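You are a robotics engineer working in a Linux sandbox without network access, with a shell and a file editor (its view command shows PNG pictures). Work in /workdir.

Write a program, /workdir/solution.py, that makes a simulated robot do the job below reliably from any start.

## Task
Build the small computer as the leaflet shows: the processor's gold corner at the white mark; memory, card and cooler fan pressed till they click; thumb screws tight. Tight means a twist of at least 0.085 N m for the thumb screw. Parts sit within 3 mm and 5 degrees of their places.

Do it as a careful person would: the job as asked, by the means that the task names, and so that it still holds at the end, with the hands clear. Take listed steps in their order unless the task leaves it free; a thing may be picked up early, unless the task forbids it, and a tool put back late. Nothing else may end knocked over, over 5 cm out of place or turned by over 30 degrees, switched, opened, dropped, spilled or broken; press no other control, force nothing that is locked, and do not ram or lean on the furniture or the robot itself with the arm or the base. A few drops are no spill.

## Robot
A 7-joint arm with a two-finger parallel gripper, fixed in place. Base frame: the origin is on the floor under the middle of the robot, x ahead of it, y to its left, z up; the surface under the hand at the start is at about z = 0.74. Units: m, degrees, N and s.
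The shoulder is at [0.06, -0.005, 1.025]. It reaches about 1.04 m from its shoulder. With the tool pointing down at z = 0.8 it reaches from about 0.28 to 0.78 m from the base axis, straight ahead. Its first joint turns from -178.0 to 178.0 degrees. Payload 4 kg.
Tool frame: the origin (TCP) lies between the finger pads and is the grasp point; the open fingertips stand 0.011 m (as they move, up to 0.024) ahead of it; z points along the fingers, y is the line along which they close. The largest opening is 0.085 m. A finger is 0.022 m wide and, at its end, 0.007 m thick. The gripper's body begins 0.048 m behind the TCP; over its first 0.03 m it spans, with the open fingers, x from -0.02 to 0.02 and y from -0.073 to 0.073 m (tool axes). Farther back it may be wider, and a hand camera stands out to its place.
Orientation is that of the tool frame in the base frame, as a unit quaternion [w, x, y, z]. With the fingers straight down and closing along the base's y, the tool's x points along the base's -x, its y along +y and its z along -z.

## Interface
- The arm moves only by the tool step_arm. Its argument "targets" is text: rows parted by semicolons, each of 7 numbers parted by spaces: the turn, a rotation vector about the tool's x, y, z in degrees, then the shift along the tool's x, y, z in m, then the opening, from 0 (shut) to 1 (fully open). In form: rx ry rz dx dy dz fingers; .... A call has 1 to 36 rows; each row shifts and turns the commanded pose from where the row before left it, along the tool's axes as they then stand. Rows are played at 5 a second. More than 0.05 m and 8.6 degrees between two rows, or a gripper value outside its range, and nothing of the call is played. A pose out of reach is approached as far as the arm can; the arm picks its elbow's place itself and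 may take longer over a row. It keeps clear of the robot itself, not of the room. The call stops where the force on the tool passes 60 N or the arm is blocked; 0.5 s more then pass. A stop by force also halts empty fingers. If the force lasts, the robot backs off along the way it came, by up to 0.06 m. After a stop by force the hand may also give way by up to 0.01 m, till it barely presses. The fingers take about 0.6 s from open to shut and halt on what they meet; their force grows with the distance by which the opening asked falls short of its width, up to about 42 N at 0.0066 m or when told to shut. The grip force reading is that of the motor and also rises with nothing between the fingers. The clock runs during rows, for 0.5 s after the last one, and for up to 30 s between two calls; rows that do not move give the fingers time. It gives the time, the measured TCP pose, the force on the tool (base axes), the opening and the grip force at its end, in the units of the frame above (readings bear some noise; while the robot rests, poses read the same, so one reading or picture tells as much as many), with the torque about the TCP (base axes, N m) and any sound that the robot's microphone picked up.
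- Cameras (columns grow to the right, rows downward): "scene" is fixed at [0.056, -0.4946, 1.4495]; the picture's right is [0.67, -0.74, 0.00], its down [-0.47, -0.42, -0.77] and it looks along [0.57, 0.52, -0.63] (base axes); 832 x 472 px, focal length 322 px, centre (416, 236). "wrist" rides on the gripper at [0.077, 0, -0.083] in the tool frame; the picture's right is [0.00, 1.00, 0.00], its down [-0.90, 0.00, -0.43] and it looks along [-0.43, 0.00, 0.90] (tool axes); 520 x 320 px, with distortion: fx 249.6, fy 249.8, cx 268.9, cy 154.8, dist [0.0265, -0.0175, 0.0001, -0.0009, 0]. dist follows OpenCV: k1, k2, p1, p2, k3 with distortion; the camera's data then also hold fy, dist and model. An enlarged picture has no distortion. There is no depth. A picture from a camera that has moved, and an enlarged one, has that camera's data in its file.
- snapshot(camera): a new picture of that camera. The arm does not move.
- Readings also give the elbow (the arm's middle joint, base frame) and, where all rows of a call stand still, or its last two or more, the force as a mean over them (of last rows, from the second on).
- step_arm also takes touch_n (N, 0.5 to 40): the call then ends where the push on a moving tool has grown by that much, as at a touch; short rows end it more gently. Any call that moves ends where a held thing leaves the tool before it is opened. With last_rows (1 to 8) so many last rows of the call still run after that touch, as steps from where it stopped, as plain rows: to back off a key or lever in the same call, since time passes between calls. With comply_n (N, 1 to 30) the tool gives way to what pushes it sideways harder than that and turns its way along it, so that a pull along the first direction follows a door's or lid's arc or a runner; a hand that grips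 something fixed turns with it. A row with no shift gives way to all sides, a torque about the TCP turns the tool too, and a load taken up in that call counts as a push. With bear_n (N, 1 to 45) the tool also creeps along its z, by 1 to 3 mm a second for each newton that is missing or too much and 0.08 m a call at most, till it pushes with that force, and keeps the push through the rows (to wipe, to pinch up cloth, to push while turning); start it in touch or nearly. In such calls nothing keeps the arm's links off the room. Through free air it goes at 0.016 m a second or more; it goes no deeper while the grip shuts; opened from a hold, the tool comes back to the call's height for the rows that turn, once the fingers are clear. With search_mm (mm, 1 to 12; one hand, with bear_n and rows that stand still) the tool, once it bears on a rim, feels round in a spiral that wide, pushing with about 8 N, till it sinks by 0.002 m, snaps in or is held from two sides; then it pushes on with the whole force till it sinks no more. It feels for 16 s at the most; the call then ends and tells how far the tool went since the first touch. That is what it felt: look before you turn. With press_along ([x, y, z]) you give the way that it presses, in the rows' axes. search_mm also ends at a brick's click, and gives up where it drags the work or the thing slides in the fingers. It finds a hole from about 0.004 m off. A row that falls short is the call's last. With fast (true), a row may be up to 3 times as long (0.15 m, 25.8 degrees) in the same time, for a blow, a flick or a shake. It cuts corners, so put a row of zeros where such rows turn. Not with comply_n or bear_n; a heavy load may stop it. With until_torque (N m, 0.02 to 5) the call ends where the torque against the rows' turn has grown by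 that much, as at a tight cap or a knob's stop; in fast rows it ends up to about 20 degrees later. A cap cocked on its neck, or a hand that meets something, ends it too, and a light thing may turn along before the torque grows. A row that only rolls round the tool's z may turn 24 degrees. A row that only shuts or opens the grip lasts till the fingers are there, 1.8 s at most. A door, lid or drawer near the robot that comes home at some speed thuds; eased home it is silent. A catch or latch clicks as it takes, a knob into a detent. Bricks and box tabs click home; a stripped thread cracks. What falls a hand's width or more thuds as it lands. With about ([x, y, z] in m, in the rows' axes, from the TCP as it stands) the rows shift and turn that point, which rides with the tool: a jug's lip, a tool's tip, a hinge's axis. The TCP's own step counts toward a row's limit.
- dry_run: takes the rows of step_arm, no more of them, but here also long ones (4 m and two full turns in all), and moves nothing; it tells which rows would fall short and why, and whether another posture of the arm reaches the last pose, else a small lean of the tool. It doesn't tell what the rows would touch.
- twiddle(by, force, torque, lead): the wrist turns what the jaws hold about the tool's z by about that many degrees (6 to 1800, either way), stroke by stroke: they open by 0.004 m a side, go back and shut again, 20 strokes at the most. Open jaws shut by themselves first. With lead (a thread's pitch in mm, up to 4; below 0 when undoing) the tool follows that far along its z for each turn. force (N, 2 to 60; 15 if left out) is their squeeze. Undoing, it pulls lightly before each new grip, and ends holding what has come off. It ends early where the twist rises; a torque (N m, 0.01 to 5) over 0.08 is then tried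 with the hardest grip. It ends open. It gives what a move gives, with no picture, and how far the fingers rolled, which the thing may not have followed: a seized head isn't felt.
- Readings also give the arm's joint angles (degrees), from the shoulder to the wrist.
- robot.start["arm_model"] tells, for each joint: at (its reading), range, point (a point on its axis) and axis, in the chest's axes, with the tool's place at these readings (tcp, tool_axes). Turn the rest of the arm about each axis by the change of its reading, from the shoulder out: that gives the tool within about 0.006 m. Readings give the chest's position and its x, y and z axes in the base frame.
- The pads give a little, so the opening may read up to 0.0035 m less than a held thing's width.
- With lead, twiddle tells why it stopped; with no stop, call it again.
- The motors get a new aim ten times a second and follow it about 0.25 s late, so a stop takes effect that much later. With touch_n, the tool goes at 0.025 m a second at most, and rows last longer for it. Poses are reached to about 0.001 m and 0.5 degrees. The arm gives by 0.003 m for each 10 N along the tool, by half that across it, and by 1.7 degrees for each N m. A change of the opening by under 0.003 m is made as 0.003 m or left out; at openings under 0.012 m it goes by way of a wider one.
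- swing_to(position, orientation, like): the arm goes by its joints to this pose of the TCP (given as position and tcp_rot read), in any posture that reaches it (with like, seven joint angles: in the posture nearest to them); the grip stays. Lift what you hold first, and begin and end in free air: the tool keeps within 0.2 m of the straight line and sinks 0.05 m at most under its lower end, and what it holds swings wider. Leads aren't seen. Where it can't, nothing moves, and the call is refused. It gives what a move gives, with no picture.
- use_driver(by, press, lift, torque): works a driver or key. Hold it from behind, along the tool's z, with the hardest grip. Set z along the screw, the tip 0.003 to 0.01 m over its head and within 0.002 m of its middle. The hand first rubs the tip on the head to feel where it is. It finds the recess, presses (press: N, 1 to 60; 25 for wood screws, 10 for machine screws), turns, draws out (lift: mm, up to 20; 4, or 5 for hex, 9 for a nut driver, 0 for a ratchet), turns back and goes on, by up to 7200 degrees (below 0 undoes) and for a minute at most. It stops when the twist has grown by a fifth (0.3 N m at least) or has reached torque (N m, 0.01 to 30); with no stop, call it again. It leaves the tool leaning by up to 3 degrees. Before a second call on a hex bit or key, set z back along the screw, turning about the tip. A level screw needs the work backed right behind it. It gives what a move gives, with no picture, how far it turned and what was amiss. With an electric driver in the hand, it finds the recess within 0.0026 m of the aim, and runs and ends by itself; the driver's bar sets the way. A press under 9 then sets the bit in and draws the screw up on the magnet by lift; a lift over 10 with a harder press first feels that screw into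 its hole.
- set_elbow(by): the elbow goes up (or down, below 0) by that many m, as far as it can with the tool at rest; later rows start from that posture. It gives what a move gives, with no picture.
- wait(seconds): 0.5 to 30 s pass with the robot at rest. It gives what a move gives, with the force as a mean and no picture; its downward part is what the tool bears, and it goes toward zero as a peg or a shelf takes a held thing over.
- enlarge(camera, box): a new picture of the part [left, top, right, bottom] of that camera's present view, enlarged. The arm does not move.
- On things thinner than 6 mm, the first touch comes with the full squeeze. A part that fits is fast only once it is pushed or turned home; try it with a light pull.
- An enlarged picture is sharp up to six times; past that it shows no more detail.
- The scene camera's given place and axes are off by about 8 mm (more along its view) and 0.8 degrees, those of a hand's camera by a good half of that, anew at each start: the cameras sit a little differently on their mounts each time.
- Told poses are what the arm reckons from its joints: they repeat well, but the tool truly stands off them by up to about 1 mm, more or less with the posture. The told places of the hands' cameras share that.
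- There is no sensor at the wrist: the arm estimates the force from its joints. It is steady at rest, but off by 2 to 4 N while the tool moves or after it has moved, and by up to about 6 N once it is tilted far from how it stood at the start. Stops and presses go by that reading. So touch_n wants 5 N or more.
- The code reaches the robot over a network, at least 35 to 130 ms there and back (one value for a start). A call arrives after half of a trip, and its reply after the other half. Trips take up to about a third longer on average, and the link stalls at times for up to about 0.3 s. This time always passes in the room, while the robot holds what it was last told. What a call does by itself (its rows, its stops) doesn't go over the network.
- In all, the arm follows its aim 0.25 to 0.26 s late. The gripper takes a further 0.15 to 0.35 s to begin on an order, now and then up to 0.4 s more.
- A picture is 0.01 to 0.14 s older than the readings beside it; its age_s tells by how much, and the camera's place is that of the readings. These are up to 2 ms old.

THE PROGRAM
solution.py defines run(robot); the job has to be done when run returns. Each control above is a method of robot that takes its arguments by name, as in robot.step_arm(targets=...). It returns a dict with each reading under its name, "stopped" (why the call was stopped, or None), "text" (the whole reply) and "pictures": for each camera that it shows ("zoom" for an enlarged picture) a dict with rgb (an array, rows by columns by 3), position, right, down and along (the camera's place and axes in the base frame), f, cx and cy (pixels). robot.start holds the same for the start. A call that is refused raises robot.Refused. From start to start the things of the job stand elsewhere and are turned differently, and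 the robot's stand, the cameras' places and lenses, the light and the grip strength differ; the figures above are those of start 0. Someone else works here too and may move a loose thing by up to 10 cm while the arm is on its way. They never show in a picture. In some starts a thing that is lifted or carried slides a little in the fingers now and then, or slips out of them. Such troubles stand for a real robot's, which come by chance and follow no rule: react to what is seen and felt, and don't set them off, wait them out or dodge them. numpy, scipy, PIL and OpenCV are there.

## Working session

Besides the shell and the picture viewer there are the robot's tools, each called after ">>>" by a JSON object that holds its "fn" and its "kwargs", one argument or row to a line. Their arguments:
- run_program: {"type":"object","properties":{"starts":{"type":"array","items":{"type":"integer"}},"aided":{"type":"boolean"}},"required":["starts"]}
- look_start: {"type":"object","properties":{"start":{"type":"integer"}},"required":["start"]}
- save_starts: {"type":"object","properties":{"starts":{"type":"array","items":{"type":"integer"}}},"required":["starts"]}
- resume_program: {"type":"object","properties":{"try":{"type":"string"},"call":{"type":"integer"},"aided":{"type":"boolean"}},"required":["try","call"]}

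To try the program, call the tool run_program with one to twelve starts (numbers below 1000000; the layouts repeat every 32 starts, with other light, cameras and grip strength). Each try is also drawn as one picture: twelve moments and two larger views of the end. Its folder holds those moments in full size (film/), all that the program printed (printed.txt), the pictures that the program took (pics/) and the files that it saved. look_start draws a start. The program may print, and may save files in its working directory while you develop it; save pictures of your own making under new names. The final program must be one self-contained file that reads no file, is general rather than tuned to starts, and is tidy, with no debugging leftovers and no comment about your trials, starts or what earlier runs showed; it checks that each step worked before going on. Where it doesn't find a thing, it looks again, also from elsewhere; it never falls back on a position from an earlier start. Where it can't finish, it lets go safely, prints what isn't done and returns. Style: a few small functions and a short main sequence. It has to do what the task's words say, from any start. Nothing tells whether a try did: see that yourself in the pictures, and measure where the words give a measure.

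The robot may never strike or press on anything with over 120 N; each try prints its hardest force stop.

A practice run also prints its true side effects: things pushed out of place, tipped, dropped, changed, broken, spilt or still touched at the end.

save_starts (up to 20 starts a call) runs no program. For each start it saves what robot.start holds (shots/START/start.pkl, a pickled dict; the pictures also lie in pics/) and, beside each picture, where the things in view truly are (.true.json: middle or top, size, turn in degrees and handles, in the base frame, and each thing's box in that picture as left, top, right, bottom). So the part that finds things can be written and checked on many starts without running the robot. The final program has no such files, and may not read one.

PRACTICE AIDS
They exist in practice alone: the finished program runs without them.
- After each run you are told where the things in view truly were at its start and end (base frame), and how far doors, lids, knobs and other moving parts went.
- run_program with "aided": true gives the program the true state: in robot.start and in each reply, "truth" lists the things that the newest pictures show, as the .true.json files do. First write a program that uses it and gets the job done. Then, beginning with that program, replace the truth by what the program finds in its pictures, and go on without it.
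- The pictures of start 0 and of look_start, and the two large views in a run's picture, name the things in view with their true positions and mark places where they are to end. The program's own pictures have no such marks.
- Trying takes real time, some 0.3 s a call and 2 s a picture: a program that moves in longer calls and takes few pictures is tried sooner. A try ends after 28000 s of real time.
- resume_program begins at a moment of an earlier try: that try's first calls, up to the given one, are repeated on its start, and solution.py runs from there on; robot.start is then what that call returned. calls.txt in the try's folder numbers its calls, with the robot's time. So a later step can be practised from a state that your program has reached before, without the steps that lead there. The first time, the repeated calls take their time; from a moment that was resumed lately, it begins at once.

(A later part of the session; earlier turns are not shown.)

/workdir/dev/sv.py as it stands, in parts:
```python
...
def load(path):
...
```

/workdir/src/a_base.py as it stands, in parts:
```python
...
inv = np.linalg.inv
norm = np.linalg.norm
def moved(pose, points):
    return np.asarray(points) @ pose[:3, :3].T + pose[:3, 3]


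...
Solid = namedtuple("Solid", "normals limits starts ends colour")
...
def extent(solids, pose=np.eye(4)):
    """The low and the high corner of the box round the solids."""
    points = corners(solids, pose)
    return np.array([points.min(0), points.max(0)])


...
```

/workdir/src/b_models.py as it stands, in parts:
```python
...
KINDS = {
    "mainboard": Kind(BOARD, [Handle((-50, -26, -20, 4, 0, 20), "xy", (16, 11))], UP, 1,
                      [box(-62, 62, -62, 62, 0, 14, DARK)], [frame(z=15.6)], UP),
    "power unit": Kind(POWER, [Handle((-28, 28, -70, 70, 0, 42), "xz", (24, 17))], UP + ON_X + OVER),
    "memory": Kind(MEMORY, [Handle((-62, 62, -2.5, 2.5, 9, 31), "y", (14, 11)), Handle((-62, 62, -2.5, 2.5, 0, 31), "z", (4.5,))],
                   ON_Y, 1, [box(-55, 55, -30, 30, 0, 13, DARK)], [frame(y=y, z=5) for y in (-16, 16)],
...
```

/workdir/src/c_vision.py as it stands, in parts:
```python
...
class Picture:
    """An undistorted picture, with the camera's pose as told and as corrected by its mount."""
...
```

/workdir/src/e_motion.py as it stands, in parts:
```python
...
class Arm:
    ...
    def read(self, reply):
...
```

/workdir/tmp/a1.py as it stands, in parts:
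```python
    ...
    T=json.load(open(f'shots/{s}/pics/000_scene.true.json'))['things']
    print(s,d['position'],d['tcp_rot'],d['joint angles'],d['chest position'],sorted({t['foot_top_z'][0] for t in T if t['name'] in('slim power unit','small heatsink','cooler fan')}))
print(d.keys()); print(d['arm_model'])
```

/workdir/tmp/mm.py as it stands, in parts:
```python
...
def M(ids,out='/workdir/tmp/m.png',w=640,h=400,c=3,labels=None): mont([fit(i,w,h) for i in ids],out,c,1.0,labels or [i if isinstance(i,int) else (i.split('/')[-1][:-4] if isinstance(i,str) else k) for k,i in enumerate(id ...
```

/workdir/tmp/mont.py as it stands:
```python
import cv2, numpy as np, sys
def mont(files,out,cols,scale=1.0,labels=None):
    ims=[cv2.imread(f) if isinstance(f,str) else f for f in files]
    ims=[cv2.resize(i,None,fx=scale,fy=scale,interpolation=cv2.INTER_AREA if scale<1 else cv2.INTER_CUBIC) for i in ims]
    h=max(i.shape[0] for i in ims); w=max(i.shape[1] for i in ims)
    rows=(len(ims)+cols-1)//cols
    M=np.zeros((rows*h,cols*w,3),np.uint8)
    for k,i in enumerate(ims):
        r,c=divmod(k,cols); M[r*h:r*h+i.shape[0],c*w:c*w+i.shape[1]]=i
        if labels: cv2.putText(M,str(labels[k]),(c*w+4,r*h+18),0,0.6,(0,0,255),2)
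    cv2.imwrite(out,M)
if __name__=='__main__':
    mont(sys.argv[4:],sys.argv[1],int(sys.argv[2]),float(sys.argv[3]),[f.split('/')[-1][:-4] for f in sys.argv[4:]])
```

```bash
cd /workdir && cat build.sh dev/wrap.py dev/st.py dev/e7.py dev/e6.py dev/elib.py | cut -c1-200; ls runs/026_start1 | head -40 | tr '\n' ' '; cat tmp/mm.py
```

```text
#!/bin/bash
# build.sh final | build.sh '{cfg}' [experiment.py]
cd /workdir; cat src/[a-z]_*.py > solution.py
if [ "$1" != final ]; then echo "CFG = ${1:-dict()}" >> solution.py; cat dev/wrap.py $2 >> solution.py; else sed -i '/#D$/d' solution.py; fi
python -c "import ast;ast.parse(open('solution.py').read())"


# ======== DEV ONLY ========
import os, sys, time, pickle, traceback, inspect as _insp, json
np.set_printoptions(suppress=True, linewidth=220, precision=2)
cv2.setNumThreads(1)
_L = {'f': None, 'n': 0, 'pic': 0, 'truth': {}, 't': 0}
def note(*a):
    if _L['f'] is None: _L['f'] = open('log.txt', 'w')
    print(*[np.round(x, 2) if isinstance(x, (float, np.ndarray, np.floating)) else x for x in a], file=_L['f'], flush=True)
_fit = fit
def fit(pictures, solids, pose, spread, around=(), pivot=None):
    t = time.process_time(); q, m = _fit(pictures, solids, pose, spread, around, pivot); who = _insp.stack(0)[1].function
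    if who.startswith('<'): who = _insp.stack(0)[2].function
    _L['pic'] += 1
    note('   fit#%d' % _L['pic'], who, 'd', offsets(inv(pose) @ q), 'm', m, 'cpu %.1f' % (time.process_time() - t))
    if who not in ('survey', 'confirm', 'sight_pads', 'judge', 'settle'):
        ims, pks = [], []; tup = lambda S: [tuple(s) for s in S]
        for p in pictures:
            l = outline(p, solids, q, around, 6); im = p.rgb[..., ::-1].astype(np.uint8).copy()
            if len(l.points):
                uv = p.pixels(moved(inv(p.pose) @ q, l.points)); g, w = edge_gaps(l, uv, 1.2)
                for u, k in zip(uv, w): cv2.circle(im, (int(u[0] * 16), int(u[1] * 16)), 13, (0, 255, 0) if k > .4 else (255, 0, 255), -1, cv2.LINE_AA, 4)
            ims.append(cv2.resize(im, (520, 320))); pk = dict(p.__dict__); pk['rgb'] = p.rgb.astype(np.uint8); pk['blockers'] = [(tup(S), w) for S, w in p.blockers]; pks.append(pk)
        os.makedirs('fits', exist_ok=True); cv2.imwrite('fits/%03d.jpg' % _L['pic'], np.hstack(ims))
        pickle.dump((pks, tup(solids), pose, spread, [(tup(S), w) for S, w in around], q, m), open('fits/%03d.pkl' % _L['pic'], 'wb'))
    return q, m
_ce = colour_errors
def colour_errors(*a):
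    e = _ce(*a); note('   colour_errors', e); return e
_pg = plan_move
def plan_move(bench, step, lot, seat, moves):
    t = time.process_time(); p = _pg(bench, step, lot, seat, moves); h = p.step.host
    note('   plan', h if isinstance(h, str) else ('STAND' if h.stand else 'TABLE', p.step.place[2, :3].round(1)), 'hold', p.hold[:3, 3], p.hold[:3, 2], 'lean %.0f %.0f' % (lean_of(lot.pose @ seat @ p.
NAMES={'mainboard':'small mainboard','power unit':'slim power unit','memory':'blue memory module','thumb screw':'thumb screw','cooler fan':'cooler fan','processor':'new processor','cage':'twin drive c
def _pk(p):
    d = dict(p.__dict__); d['rgb'] = p.rgb.astype(np.uint8); d['blockers'] = [([tuple(s) for s in S], w) for S, w in p.blockers]; return d
def _true(name, near):
    for n in sorted(_L['truth'], reverse=True)[:6]:
        c = [t for t in _L['truth'][n] if t['name'] == NAMES[name]]
        if c: return sorted(c, key=lambda t: (t['tilt'] < 5 and any(norm(1000 * np.array(t['centre']) - q) < 6 for q in _L.get('known', ())), norm(1000 * np.array(t['centre'][:2]) - near[:2])))[0]
def _extra(bench):
    if not CFG.get('extra'): return
    name = _L['name']; _L['known'] = [extent(KINDS[name].solids, l.pose @ s).mean(0) for l in bench.lots if l.name == name and l.pose is not None for s in l.seats]
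    t = _true(name, bench.lost[:3, 3])
    if t is None: return
    r = norm(np.ptp(extent(KINDS[name].solids), axis=0)) / 2 + 15
    _L.setdefault('near', []).append(_pk(bench.arm.look(corners([box(-r, r, -r, r, -20, 20, GREY)], frame(*1000 * np.array(t['centre']))), 0)))
def _dump(bench, name, pictures):
    _L['dump'] = _L.get('dump', 0) + 1; t = _true(name, bench.lost[:3, 3]); note('   DUMP', _L['dump'], name, t and (t['centre'], t['tilt']))
    pickle.dump(dict(name=name, lost=bench.lost, wide=[_pk(p) for p in pictures], near=_L.pop('near', []), truth=t, case=bench.case, things=[([tuple(s) for s in S], w) for S, w in bench.things()]), op
class Spy:
    def __init__(s, robot): s.robot = robot; s.start = robot.start; s.Refused = robot.Refused
    def __getattr__(s, name):
        def call(**k):
            who = [f.function for f in _insp.stack(0)[2:8]]
            r = getattr(s.robot, name)(**k); _L['n'] += 1
            for t in r.get('truth') or []: _L['truth'].setdefault(_L['n'], []).append({a: b for a, b in t.items() if 'box' not in a})
            if 'position' in r:
                _L['t'] = r.get('time', _L['t']); extra = {a: b for a, b in k.items() if a not in ('targets', 'position', 'orientation', 'like', 'press_along')}
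                odd = [l for l in r['text'].split('\n') if not l.split(':')[0] in ('time', 'position', 'tcp_rot', 'wrist_force', 'moment', 'gripper_width', 'grasp_force', 'joint angles', 'elbow', 'che
                note('  c%d' % _L['n'], '%.0fs' % _L['t'], name if name != 'step_arm' else '<'.join(w for w in who[1:4]), len(k.get('targets', '').split(';')), extra or '', 1000 * np.array(r['position
            return r
        return call
def _save(bench, k):
    a = bench.arm
    pickle.dump(dict(k=k, n=_L['n'], camera=a.camera, mount=a.mount, lens=a.lens, opening=a.opening,
                     bench={key: v for key, v in bench.__dict__.items() if key not in ('arm', 'built', 'lots', 'load')}, lots=[(l.name, l.pose, l.seats, not l.loose) for l in bench.lots], built=[(n, p
_prepare, _install = prepare, install
def prepare(robot):
    if CFG.get('resume'):
        st = pickle.load(open(CFG['resume'], 'rb')); a = Arm.__new__(Arm); a.robot, a.clicked = robot, False
        a.read(robot.wait(seconds=0.5)); a.camera, a.mount, a.lens, a.opening = st['camera'], st['mount'], st['lens'], st['opening']
        bench = Bench(a, None); bench.lots = []
        for n, p, seats, kit in st['lots']: l = Lot(n, p, None if kit or 'lost' not in st['bench'] else seats); l.seats = seats; bench.lots.append(l)
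        bench.__dict__.update(st['bench']); bench.case[2, 3] = FLOOR_Z; bench.built = [(n, CASE if n == 'case' else KINDS[n].solids, p) for n, p in st['built']]
        _L['n'] += st['n']; del STEPS[:st['k']]; _L['k'] = st['k']
    else:
        bench = _prepare(robot); _L['k'] = 0
        note('mount', offsets(bench.arm.mount), 'case', offsets(bench.case), 'leaflet', offsets(inv(bench.case) @ bench.leaflet))
        for l in bench.lots: note('  lot', l.name, None if l.pose is None else offsets(l.pose)[[0, 1, 5]])
    if 'count' in CFG: del STEPS[CFG['count']:]
    return bench
def install(bench, step):
    if _L['k'] in CFG.get('skip', ()): _L['k'] += 1; return
    _L['name'] = step.name; _save(bench, _L['k']); note('== step', _L['k'], step.name, 'after call', _L['n'], 'cpu %.0f' % time.process_time()); _L['k'] += 1
    r = _install(bench, step); _save(bench, _L['k']); return r
_run = run
def run(robot):
    t = time.time(); note('keys', list(robot.start))
    try: _run(Spy(robot))
    except Exception as e:
        note(traceback.format_exc()); print('EXC', repr(e), 'step', _L.get('k'))
    note('END real %.0f cpu %.0f' % (time.time() - t, time.process_time())); pickle.dump(_L['truth'], open('truth.pkl', 'wb'))
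# load a saved state offline
import pickle,glob,time,sys,re
for f in sorted(glob.glob('/workdir/src/[a-z]_*.py')): exec(open(f).read())
np.set_printoptions(suppress=True,linewidth=200,precision=2)
def note(*a): pass
def state(run,k):
    st=pickle.load(open(f'/workdir/runs/{run}/state{k:02d}.pkl','rb')); b=Bench(None,None); b.lots=[]
    for n,p,seats,kit in st['lots']: l=Lot(n,p,None if kit or 'lost' not in st['bench'] else seats); l.seats=seats; b.lots.append(l)
    b.__dict__.update(st['bench']); b.case[2,3]=FLOOR_Z; b.built=[(n,CASE if n=='case' else KINDS[n].solids,p) for n,p in st['built']]; return b
# practice drops: pick each part, let it go on the way, take the search pictures, leave it lying
_inst7 = install
_rng = None
def drop_on_way(bench, goal):
    arm = bench.arm; poses = arm.path(bench.route(goal)); n = len(poses)
    k = int(_rng.integers(0, n - 1)) if _rng.random() < 0.8 else 0
    rows = [offsets(inv(a) @ b) for a, b in zip(poses, poses[1:])]
    tilt = np.r_[0, 0, 0, 0, _rng.normal() * 4, 0]
    if k: arm.play(rows[:k - 1] + [rows[k - 1] + tilt * (abs(tilt[4]) + norm(rows[k - 1][3:]) < 8)])
    arm.opening = min(arm.width + 14, FULL_OPENING); arm.play(rows[k:k + 4] + [STILL] * 2)
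    note('   dropped at row', k, 'of', n)
def install(bench, step):
    global _rng
    arm = bench.arm
    if _rng is None: _rng = np.random.default_rng(int(arm.lens['f'] * 1000) + CFG.get('seed', 0)); _L['real'] = _rng.choice(CFG['real'])
    if _L['k'] == 0 and CFG.get('views'):
        lot = locate(bench, 'mainboard'); B = lot.pose @ lot.seats[0]; yaw = wrapped(bearing(B[:3, 3]) - yaw_of(B))
        views(bench, B, [([-68, 13, 8], 12, [(90, 25), (0, 0), (180, 0)]), ([-68, 59, 8], 12, [(90, 25), (0, 0), (180, 0)])])
        bench.travel(view_pose(B[:3, 3]))
    if _L['k'] < _L['real']:
        if step.name == 'thumb screw': _L['k'] += 1; return
        try: return _inst7(bench, step)
        except (Trouble, SystemError): _L['real'] = 0; bench.lost = None; bench.built.append((step.name, [], inv(bench.case) @ bench.goal(step))); return
    _L['name'] = step.name; note('== step', _L['k'], step.name, 'after call', _L['n']); _L['k'] += 1
    try:
        lot = locate(bench, step.name); seat = min(lot.seats, key=lambda seat: norm((lot.pose @ seat)[:3, 3] - SHOULDER))
        plan = plan_move(bench, step, lot, seat, 5); take(bench, lot, seat, plan)
        drop_on_way(bench, raised(bench.goal(plan.step) @ plan.hold, 60))
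    except Slipped: pass
    except Trouble as t: note('TROUBLE', repr(t))
    if bench.load:
        bench.lost, bench.load = arm.tool @ bench.held, []
        try: let_go(bench); find_lost(bench, step.name)
        except (SystemError, Trouble): pass
    bench.lost = None; bench.built.append((step.name, [], inv(bench.case) @ bench.goal(step)))
# on a failure skip the step and what depends on it
_inst6 = install
_lost = set()
def install(bench, step):
    if step.host in _lost or (step.name == 'thumb screw' and (('mainboard' in _lost and _L['k'] < 3) or ('cage' in _lost and _L['k'] > 3))):
        _lost.add(step.name); _L['k'] += 1; return
    try: _inst6(bench, step)
    except (Trouble, SystemError) as t:
        note('LOST', step.name, repr(t), 'call', _L['n']); print('LOST', _L['k'] - 1, step.name, t)
        if step.name != 'thumb screw': _lost.add(step.name)
        bench.lost = None; bench.lots = [l for l in bench.lots if not l.loose]

def shot(arm, target, size, name):
    p = arm.look(corners([box(-size, size, -size, size, 0, 1, GREY)], frame(*target)), 0)
    cv2.imwrite(name + '.png', p.rgb[..., ::-1].astype(np.uint8)); pk = dict(p.__dict__); pk['rgb'] = p.rgb.astype(np.uint8); pk['blockers'] = []
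    pickle.dump(pk, open(name + '.pkl', 'wb'))
def aim(arm, target, heading, pitch, dist, up=12):
    t = hand_pose([0, 0, 0], heading, pitch); c = t @ arm.camera @ arm.mount
    return frame(*(np.array(target) - moved(c, [0, -dist * np.tan(np.radians(up)), dist]))) @ t

def views(bench, B, specs, k=0):
    arm = bench.arm; yaw = yaw_of(B); arm.opening = FULL_OPENING
    for tgt, size, vs in specs:
        for h, p in vs:
            T = moved(B, tgt); d = 150
            while True:
                tool = aim(arm, T, yaw + h, p, d)
                if clearance((85,), tool, [s for t in bench.things() for s in placed(*t)]) > 15: break
                d += 10
            note('view', k, tgt, h, p, d)
            try: bench.travel(tool, rest=4)
            except Trouble: note('miss')
            shot(arm, T, size, 'v%02d' % k); k += 1
calls.txt film film.png fits log.txt lost01.pkl lost02.pkl lost03.pkl lost04.pkl lost05.pkl lost06.pkl lost07.pkl lost08.pkl lost09.pkl lost10.pkl lost11.pkl lost12.pkl lost13.pkl lost14.pkl pics printed.txt solution.py state00.pkl state01.pkl truth.pkl v00.pkl v00.png v01.pkl v01.png v02.pkl v02.png v03.pkl v03.png v04.pkl v04.png v05.pkl v05.png import sys; sys.path.insert(0,'/workdir/tmp')
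from mont import *
def fit(im,w,h):
    if isinstance(im,int): im=cv2.imread(f'/workdir/tmp/v{im:02d}.png')
    if isinstance(im,str): im=cv2.imread(im)
    s=min(w/im.shape[1],h/im.shape[0]); return cv2.resize(im,None,fx=s,fy=s,interpolation=cv2.INTER_AREA if s<1 else cv2.INTER_CUBIC)
def M(ids,out='/workdir/tmp/m.png',w=640,h=400,c=3,labels=None): mont([fit(i,w,h) for i in ids],out,c,1.0,labels or [i if isinstance(i,int) else (i.split('/')[-1][:-4] if isinstance(i,str) else k) for k,i in enumerate(ids)])
```

```bash
cd /workdir && cat > dev/ld.py <<'EOF'
exec(open('/workdir/dev/st.py').read())
def pic(d):
    p=Picture.__new__(Picture); p.__dict__.update(d); p.rgb=d['rgb'].astype(np.float32); p.blockers=[([Solid(*s) for s in S],w) for S,w in d['blockers']]; return p
def drop(f):
    d=pickle.load(open(f,'rb')); d['wide']=[pic(p) for p in d['wide']]; d['near']=[pic(p) for p in d['near']]; d['things']=[([Solid(*s) for s in S],w) for S,w in d['things']]; d['file']=f; return d
FILES=sorted(glob.glob('/workdir/runs/025_start*/lost*.pkl'))+sorted(glob.glob('/workdir/runs/026_start*/lost*.pkl'))
EOF
python - <<'EOF' | cut -c1-170
exec(open('dev/ld.py').read())
for i,f in enumerate(FILES):
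    d=pickle.load(open(f,'rb')); t=d['truth']
    c=extent(KINDS[d['name']].solids,d['lost']).mean(0)
    if t is None: print(i,f[14:],d['name'],None); continue
    tc=1000*np.array(t['centre'])
    print(i,f[14:-4].replace('_start','.').replace('/lost','.'),d['name'][:9],'d %.0f'%norm((tc-c)[:2]),'case',moved(inv(d['case']),tc).round(0),'tilt',t['tilt'],'sz',(1000*np.array(t['size'])).round(0),'z',[round(1000*z-740) for z in t['foot_top_z']],len(d['near']))
EOF
```

```text
0 025.10.01 memory d 17 case [ 242. -177.    7.] tilt 90 sz [133.   5.  31.] z [13, 18] 4
1 025.12.01 processor d 28 case [-80. -79.  10.] tilt 147 sz [38. 38.  4.] z [6, 30] 4
2 025.12.02 drive d 102 case [284.  -0.  -3.] tilt 90 sz [ 10. 100.  70.] z [0, 9] 4
3 025.4.01 cooler fa d 2 case [-374. -117.   -1.] tilt 0 sz [50. 50. 15.] z [0, 15] 4
4 025.4.02 card d 12 case [-121.   46.   38.] tilt 18 sz [14. 88. 48.] z [18, 75] 4
5 025.7.01 cage d 19 case [-437. -151.   15.] tilt 0 sz [ 42. 141.  46.] z [0, 46] 4
6 026.1.01 thumb scr d 25 case [-130.  -87.   15.] tilt 180 sz [14. 14. 30.] z [8, 38] 4
7 026.1.02 thumb scr d 103 case [-75. -39.  17.] tilt 90 sz [14. 14. 30.] z [16, 34] 4
8 026.1.03 processor d 27 case [-119. -175.    8.] tilt 0 sz [38. 38.  4.] z [14, 18] 4
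9 026.1.04 heatsink d 17 case [-51.  10.  32.] tilt 0 sz [82. 54. 34.] z [23, 57] 4
10 026.1.05 cooler fa d 8 case [-57.  20.  51.] tilt 0 sz [50. 50. 15.] z [51, 66] 4
11 026.1.06 card d 153 case [  96. -133.    7.] tilt 94 sz [14. 88. 48.] z [-11, 42] 4
12 026.1.07 memory d 4 case [-65. -32.  33.] tilt 12 sz [133.   5.  31.] z [20, 62] 4
13 026.1.08 memory d 95 case [-65. -32.  33.] tilt 12 sz [133.   5.  31.] z [20, 62] 4
14 026.1.09 power uni d 2 case [ 325. -216.   13.] tilt 0 sz [ 56. 140.  42.] z [0, 42] 4
15 026.1.10 cage d 48 case [99. 10. 29.] tilt 64 sz [ 42. 141.  46.] z [8, 66] 4
16 026.1.11 thumb scr d 68 case [  41. -108.   -1.] tilt 90 sz [14. 14. 30.] z [-3, 17] 4
17 026.1.12 case fan d 69 case [327. -19.  -1.] tilt 90 sz [60. 15. 60.] z [0, 15] 4
18 026.1.13 drive d 3 case [41. 36. 43.] tilt 0 sz [ 10. 100.  70.] z [16, 86] 4
19 026.1.14 drive d 25 case [41. 36. 43.] tilt 0 sz [ 10. 100.  70.] z [16, 86] 4
20 026.14.01 thumb scr d 2 case [-145.  -69.   21.] tilt 0 sz [14. 14. 30.] z [14, 44] 4
21 026.14.02 thumb scr d 67 case [ 44. -37.   7.] tilt 90 sz [14. 14. 30.] z [6, 23] 4
22 026.14.03 processor d 26 case [-112. -158.    8.] tilt 0 sz [38. 38.  4.] z [14, 18] 4
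23 026.14.04 heatsink d 1 case [-51.  26.  49.] tilt 0 sz [82. 54. 34.] z [40, 74] 4
24 026.14.05 cooler fa d 56 case [-46. -30.  35.] tilt 55 sz [50. 50. 15.] z [19, 68] 4
25 026.14.06 card d 119 case [  62. -125.   24.] tilt 46 sz [14. 88. 48.] z [2, 62] 4
26 026.14.07 memory d 39 case [-66. -67.  17.] tilt 63 sz [133.   5.  31.] z [14, 36] 4
27 026.14.08 memory d 93 case [-66. -67.  17.] tilt 63 sz [133.   5.  31.] z [14, 36] 4
28 026.14.09 power uni d 13 case [244.  33.  13.] tilt 0 sz [ 56. 140.  42.] z [0, 42] 4
29 026.14.10 cage d 90 case [297. -28.  15.] tilt 0 sz [ 42. 141.  46.] z [0, 46] 4
30 026.14.11 case fan d 18 case [ 153. -135.    7.] tilt 90 sz [60. 15. 60.] z [0, 30] 4
31 026.14.12 drive d 124 case [354. -72.  17.] tilt 81 sz [ 10. 100.  70.] z [13, 36] 4
32 026.14.13 drive d 3 case [66. 36. 43.] tilt 0 sz [ 10. 100.  70.] z [16, 86] 4
33 026.15.01 thumb scr d 7 case [-142.  -61.   19.] tilt 37 sz [14. 14. 30.] z [9, 45] 4
34 026.15.02 thumb scr d 94 case [-83.  -1.  25.] tilt 180 sz [14. 14. 30.] z [18, 48] 4
35 026.15.03 processor d 27 case [-138. -173.    8.] tilt 0 sz [38. 38.  4.] z [14, 18] 4
36 026.15.04 heatsink d 28 case [-48.  -1.  37.] tilt 25 sz [82. 54. 34.] z [18, 71] 4
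37 026.15.05 cooler fa d 87 case [-133.   59.   33.] tilt 143 sz [50. 50. 15.] z [19, 62] 4
38 026.15.06 card d 140 case [  55. -115.    4.] tilt 87 sz [14. 88. 48.] z [-10, 35] 4
39 026.15.07 memory d 9 case [-62. -37.  28.] tilt 38 sz [133.   5.  31.] z [17, 56] 4
40 026.15.08 memory d 98 case [-62. -37.  28.] tilt 38 sz [133.   5.  31.] z [17, 56] 4
41 026.15.09 power uni d 1 case [204.  12.  13.] tilt 0 sz [ 56. 140.  42.] z [0, 42] 4
42 026.15.10 cage d 35 case [110.  15.  40.] tilt 15 sz [ 42. 141.  46.] z [8, 89] 4
43 026.15.11 thumb scr d 20 case [ 33. -37.  15.] tilt 180 sz [14. 14. 30.] z [8, 38] 4
44 026.15.12 case fan d 64 case [268. -21.  -1.] tilt 90 sz [60. 15. 60.] z [0, 15] 4
45 026.15.13 drive d 1 case [40. 36. 43.] tilt 0 sz [ 10. 100.  70.] z [16, 86] 4
46 026.15.14 drive d 33 case [39. 18. 29.] tilt 69 sz [ 10. 100.  70.] z [16, 58] 4
47 026.16.01 thumb scr d 1 case [-144.  -68.   21.] tilt 0 sz [14. 14. 30.] z [14, 44] 4
48 026.16.02 thumb scr d 47 case [55. 31.  7.] tilt 90 sz [14. 14. 30.] z [6, 23] 4
49 026.16.03 processor d 26 case [-132. -199.    8.] tilt 0 sz [38. 38.  4.] z [14, 18] 4
50 026.16.04 heatsink d 1 case [-51.  29.  49.] tilt 0 sz [82. 54. 34.] z [40, 74] 4
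51 026.16.05 cooler fa d 93 case [-114.  -43.   28.] tilt 173 sz [50. 50. 15.] z [25, 48] 4
52 026.16.06 card d 132 case [  64. -144.   -4.] tilt 90 sz [14. 88. 48.] z [-9, 16] 4
53 026.16.07 memory d 1 case [-66. -29.  43.] tilt 20 sz [133.   5.  31.] z [18, 83] 4
54 026.16.08 memory d 67 case [-66. -29.  42.] tilt 20 sz [133.   5.  31.] z [18, 83] 4
55 026.16.09 power uni d 28 case [252.  76.  13.] tilt 0 sz [ 56. 140.  42.] z [0, 42] 4
56 026.16.10 cage d 28 case [205. -62.  35.] tilt 6 sz [ 42. 141.  46.] z [13, 72] 4
57 026.16.11 thumb scr d 16 case [ 37. -41.   7.] tilt 90 sz [14. 14. 30.] z [6, 23] 4
58 026.16.12 case fan d 20 case [347. -31.  -1.] tilt 90 sz [60. 15. 60.] z [0, 15] 4
59 026.16.13 drive d 2 case [40. 35. 43.] tilt 0 sz [ 10. 100.  70.] z [16, 86] 4
60 026.16.14 drive d 25 case [40. 35. 43.] tilt 0 sz [ 10. 100.  70.] z [16, 86] 4
61 026.17.01 thumb scr d 1 case [-144.  -68.   21.] tilt 0 sz [14. 14. 30.] z [14, 44] 4
62 026.17.02 thumb scr d 97 case [ 44. -36.   7.] tilt 90 sz [14. 14. 30.] z [5, 25] 4
63 026.17.03 processor d 25 case [-106. -194.    8.] tilt 0 sz [38. 38.  4.] z [14, 18] 4
64 026.17.04 heatsink d 6 case [-48.  26.  38.] tilt 17 sz [82. 54. 34.] z [18, 74] 4
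65 026.17.05 cooler fa d 50 case [-419. -163.   -1.] tilt 0 sz [50. 50. 15.] z [0, 15] 4
66 026.17.06 card d 154 case [  85. -157.   -3.] tilt 107 sz [14. 88. 48.] z [-12, 23] 4
67 026.17.07 memory d 1 case [-65. -29.  33.] tilt 5 sz [133.   5.  31.] z [20, 62] 4
68 026.17.08 memory d 16 case [ 261. -108.    7.] tilt 90 sz [133.   5.  31.] z [13, 18] 4
69 026.17.09 power uni d 2 case [498. -93.  13.] tilt 0 sz [ 56. 140.  42.] z [0, 42] 4
70 026.17.10 cage d 29 case [109.  -4.  31.] tilt 7 sz [ 42. 141.  46.] z [8, 70] 4
71 026.17.11 thumb scr d 11 case [ 44. -36.   7.] tilt 90 sz [14. 14. 30.] z [5, 25] 4
72 026.17.12 case fan d 141 case [ 405. -203.   -1.] tilt 90 sz [60. 15. 60.] z [0, 15] 4
73 026.17.13 drive d 1 case [39. 36. 43.] tilt 0 sz [ 10. 100.  70.] z [16, 86] 4
74 026.17.14 drive d 24 case [41. 36. 50.] tilt 97 sz [ 10. 100.  70.] z [48, 68] 4
75 026.5.01 thumb scr d 36 case [-171.  -42.    7.] tilt 180 sz [14. 14. 30.] z [0, 30] 4
76 026.5.02 thumb scr d 37 case [45. 49.  7.] tilt 90 sz [14. 14. 30.] z [6, 23] 4
77 026.5.03 processor d 25 case [-109. -210.    8.] tilt 0 sz [38. 38.  4.] z [14, 18] 4
78 026.5.04 heatsink d 20 case [-51.   7.  32.] tilt 0 sz [82. 54. 34.] z [23, 57] 4
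79 026.5.05 cooler fa d 21 case [-57.  47.  38.] tilt 57 sz [50. 50. 15.] z [21, 71] 4
80 026.5.06 card d 139 case [  50. -122.   30.] tilt 68 sz [14. 88. 48.] z [21, 56] 4
81 026.5.07 memory d 1 case [-65. -29.  33.] tilt 5 sz [133.   5.  31.] z [20, 62] 4
82 026.5.08 memory d 105 case [ 122. -119.    0.] tilt 113 sz [133.   5.  31.] z [0, 17] 4
83 026.5.09 power uni d 2 case [226.  -6.  13.] tilt 0 sz [ 56. 140.  42.] z [0, 42] 4
84 026.5.10 cage d 134 case [213.  -7.  57.] tilt 0 sz [ 42. 141.  46.] z [42, 88] 4
85 026.5.11 thumb scr d 90 case [45. 49.  7.] tilt 90 sz [14. 14. 30.] z [6, 23] 4
86 026.5.12 case fan d 16 case [ 347. -124.   -1.] tilt 90 sz [60. 15. 60.] z [0, 15] 4
87 026.5.13 drive d 30 case [12. 27. 30.] tilt 61 sz [ 10. 100.  70.] z [16, 61] 4
88 026.5.14 drive d 34 case [89. 15. 35.] tilt 0 sz [ 10. 100.  70.] z [8, 78] 4
```

```bash
cd /workdir && python - <<'EOF'
exec(open('dev/ld.py').read()); exec(open('tmp/mm.py').read())
ims=[];lab=[]
for i in (1,7,25,39,70):
    d=drop(FILES[i])
    for p in d['wide']: ims.append(p.rgb[...,::-1].astype(np.uint8)); lab.append('%d %s'%(i,d['name']))
M(ims,w=480,h=296,c=4,labels=lab)
EOF
```

```text
(no output)
```

View /workdir/tmp/m.png

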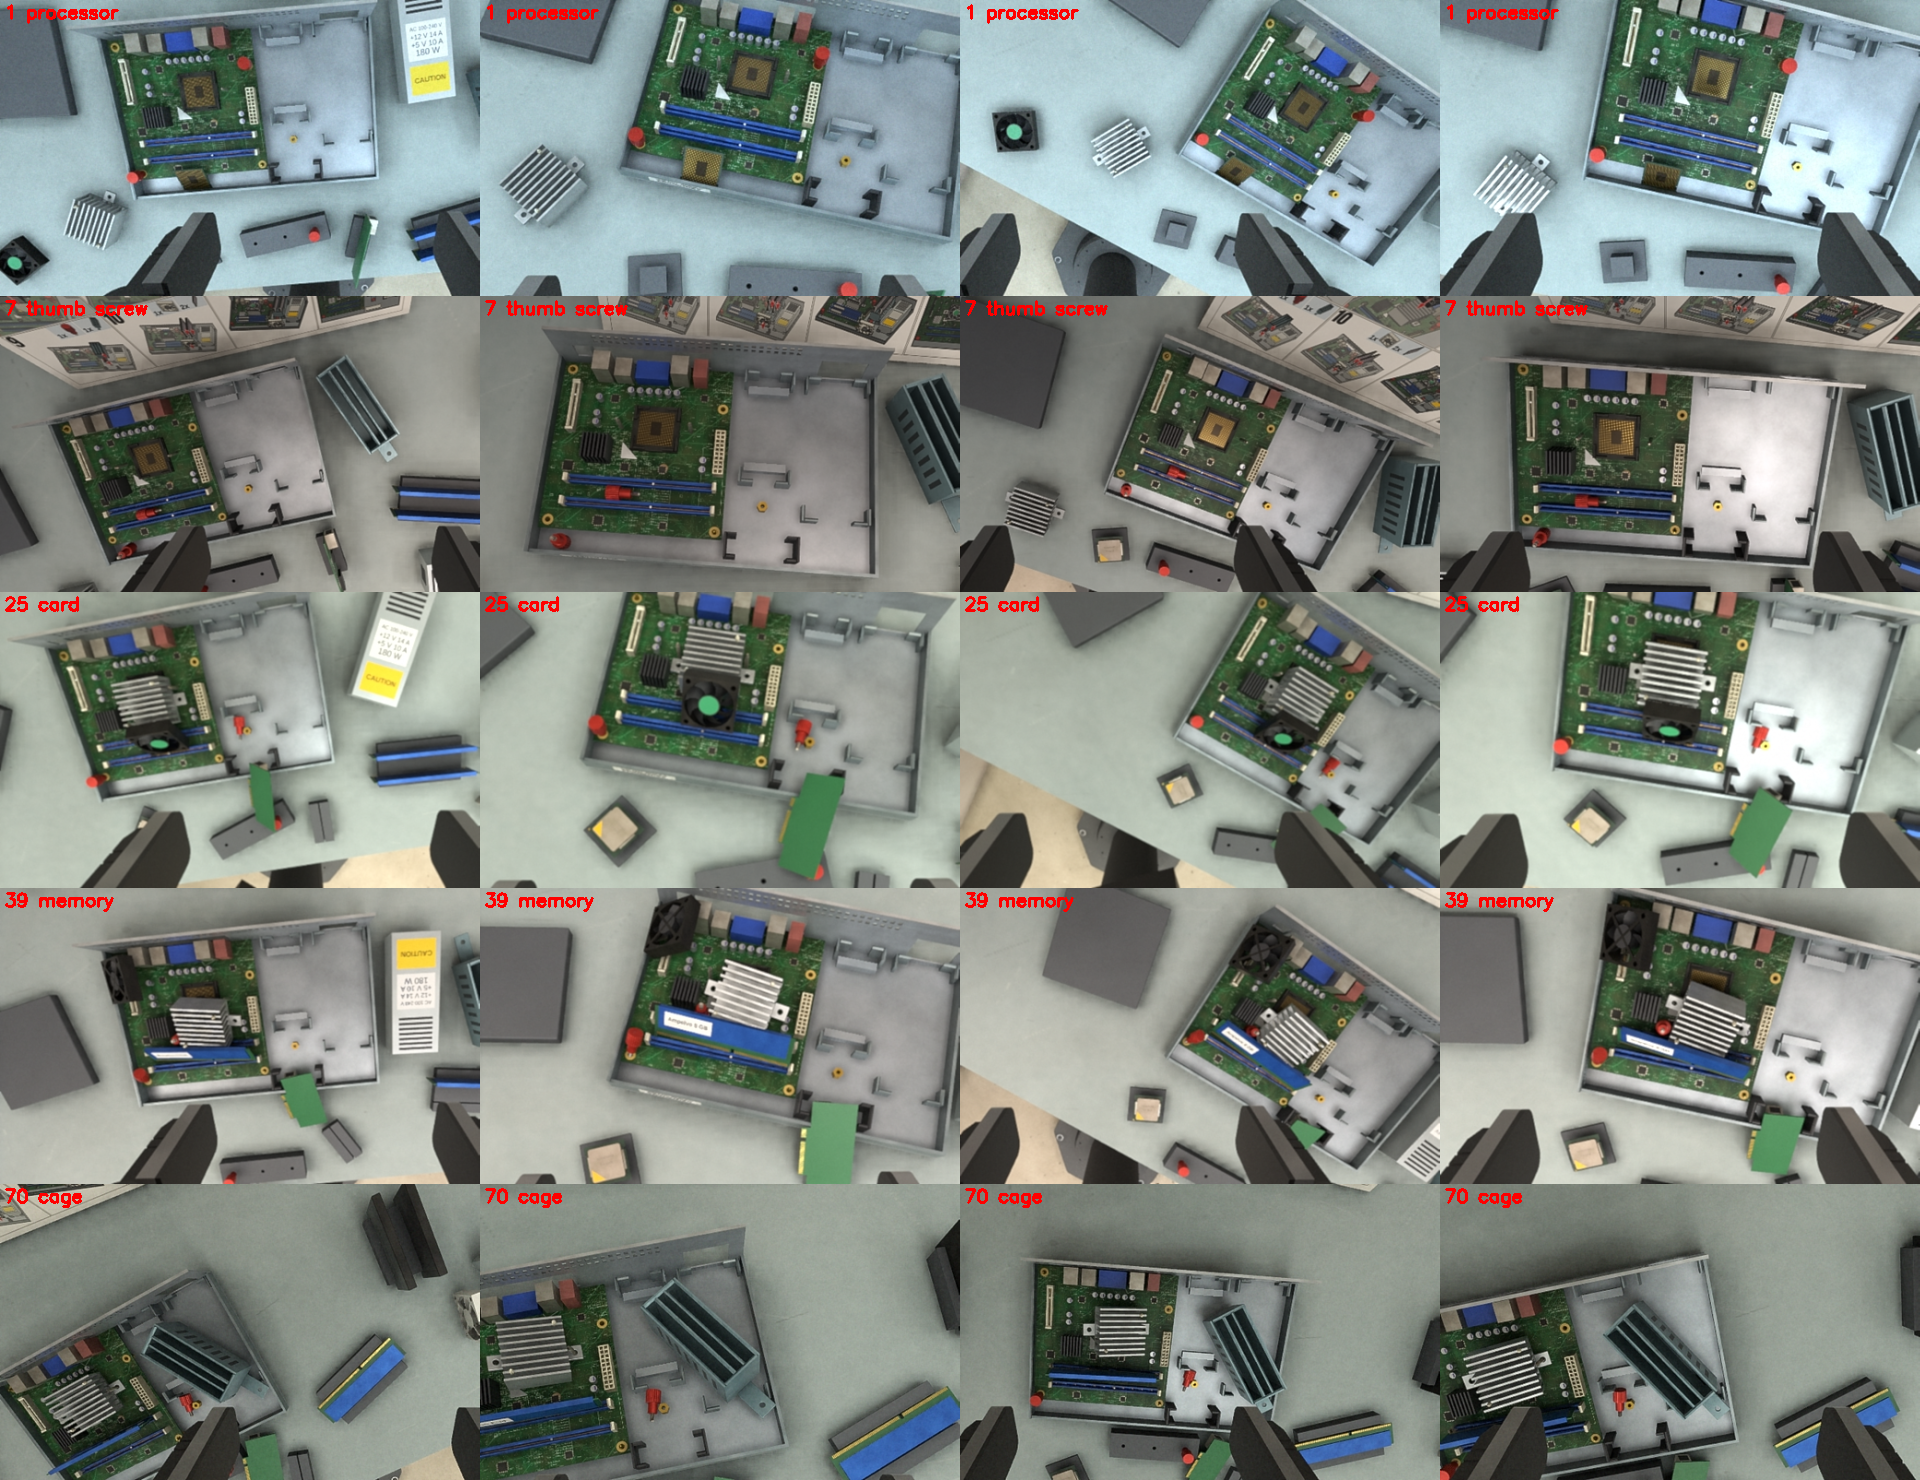

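```bash
cd /workdir && python - <<'EOF'
exec(open('dev/ld.py').read()); exec(open('tmp/mm.py').read())
ims=[];lab=[]
for i,k in ((1,1),(68,1),(52,1),(66,1),(38,1),(11,1),(2,1),(31,1),(74,1),(17,1),(44,1),(51,1),(21,1),(75,1),(82,1),(15,1)):
    d=drop(FILES[i]); ims.append(d['near'][k].rgb[...,::-1].astype(np.uint8)); lab.append('%d %s'%(i,d['name']))
M(ims,w=480,h=296,c=4,labels=lab)
EOF
```

```text
(no output)
```

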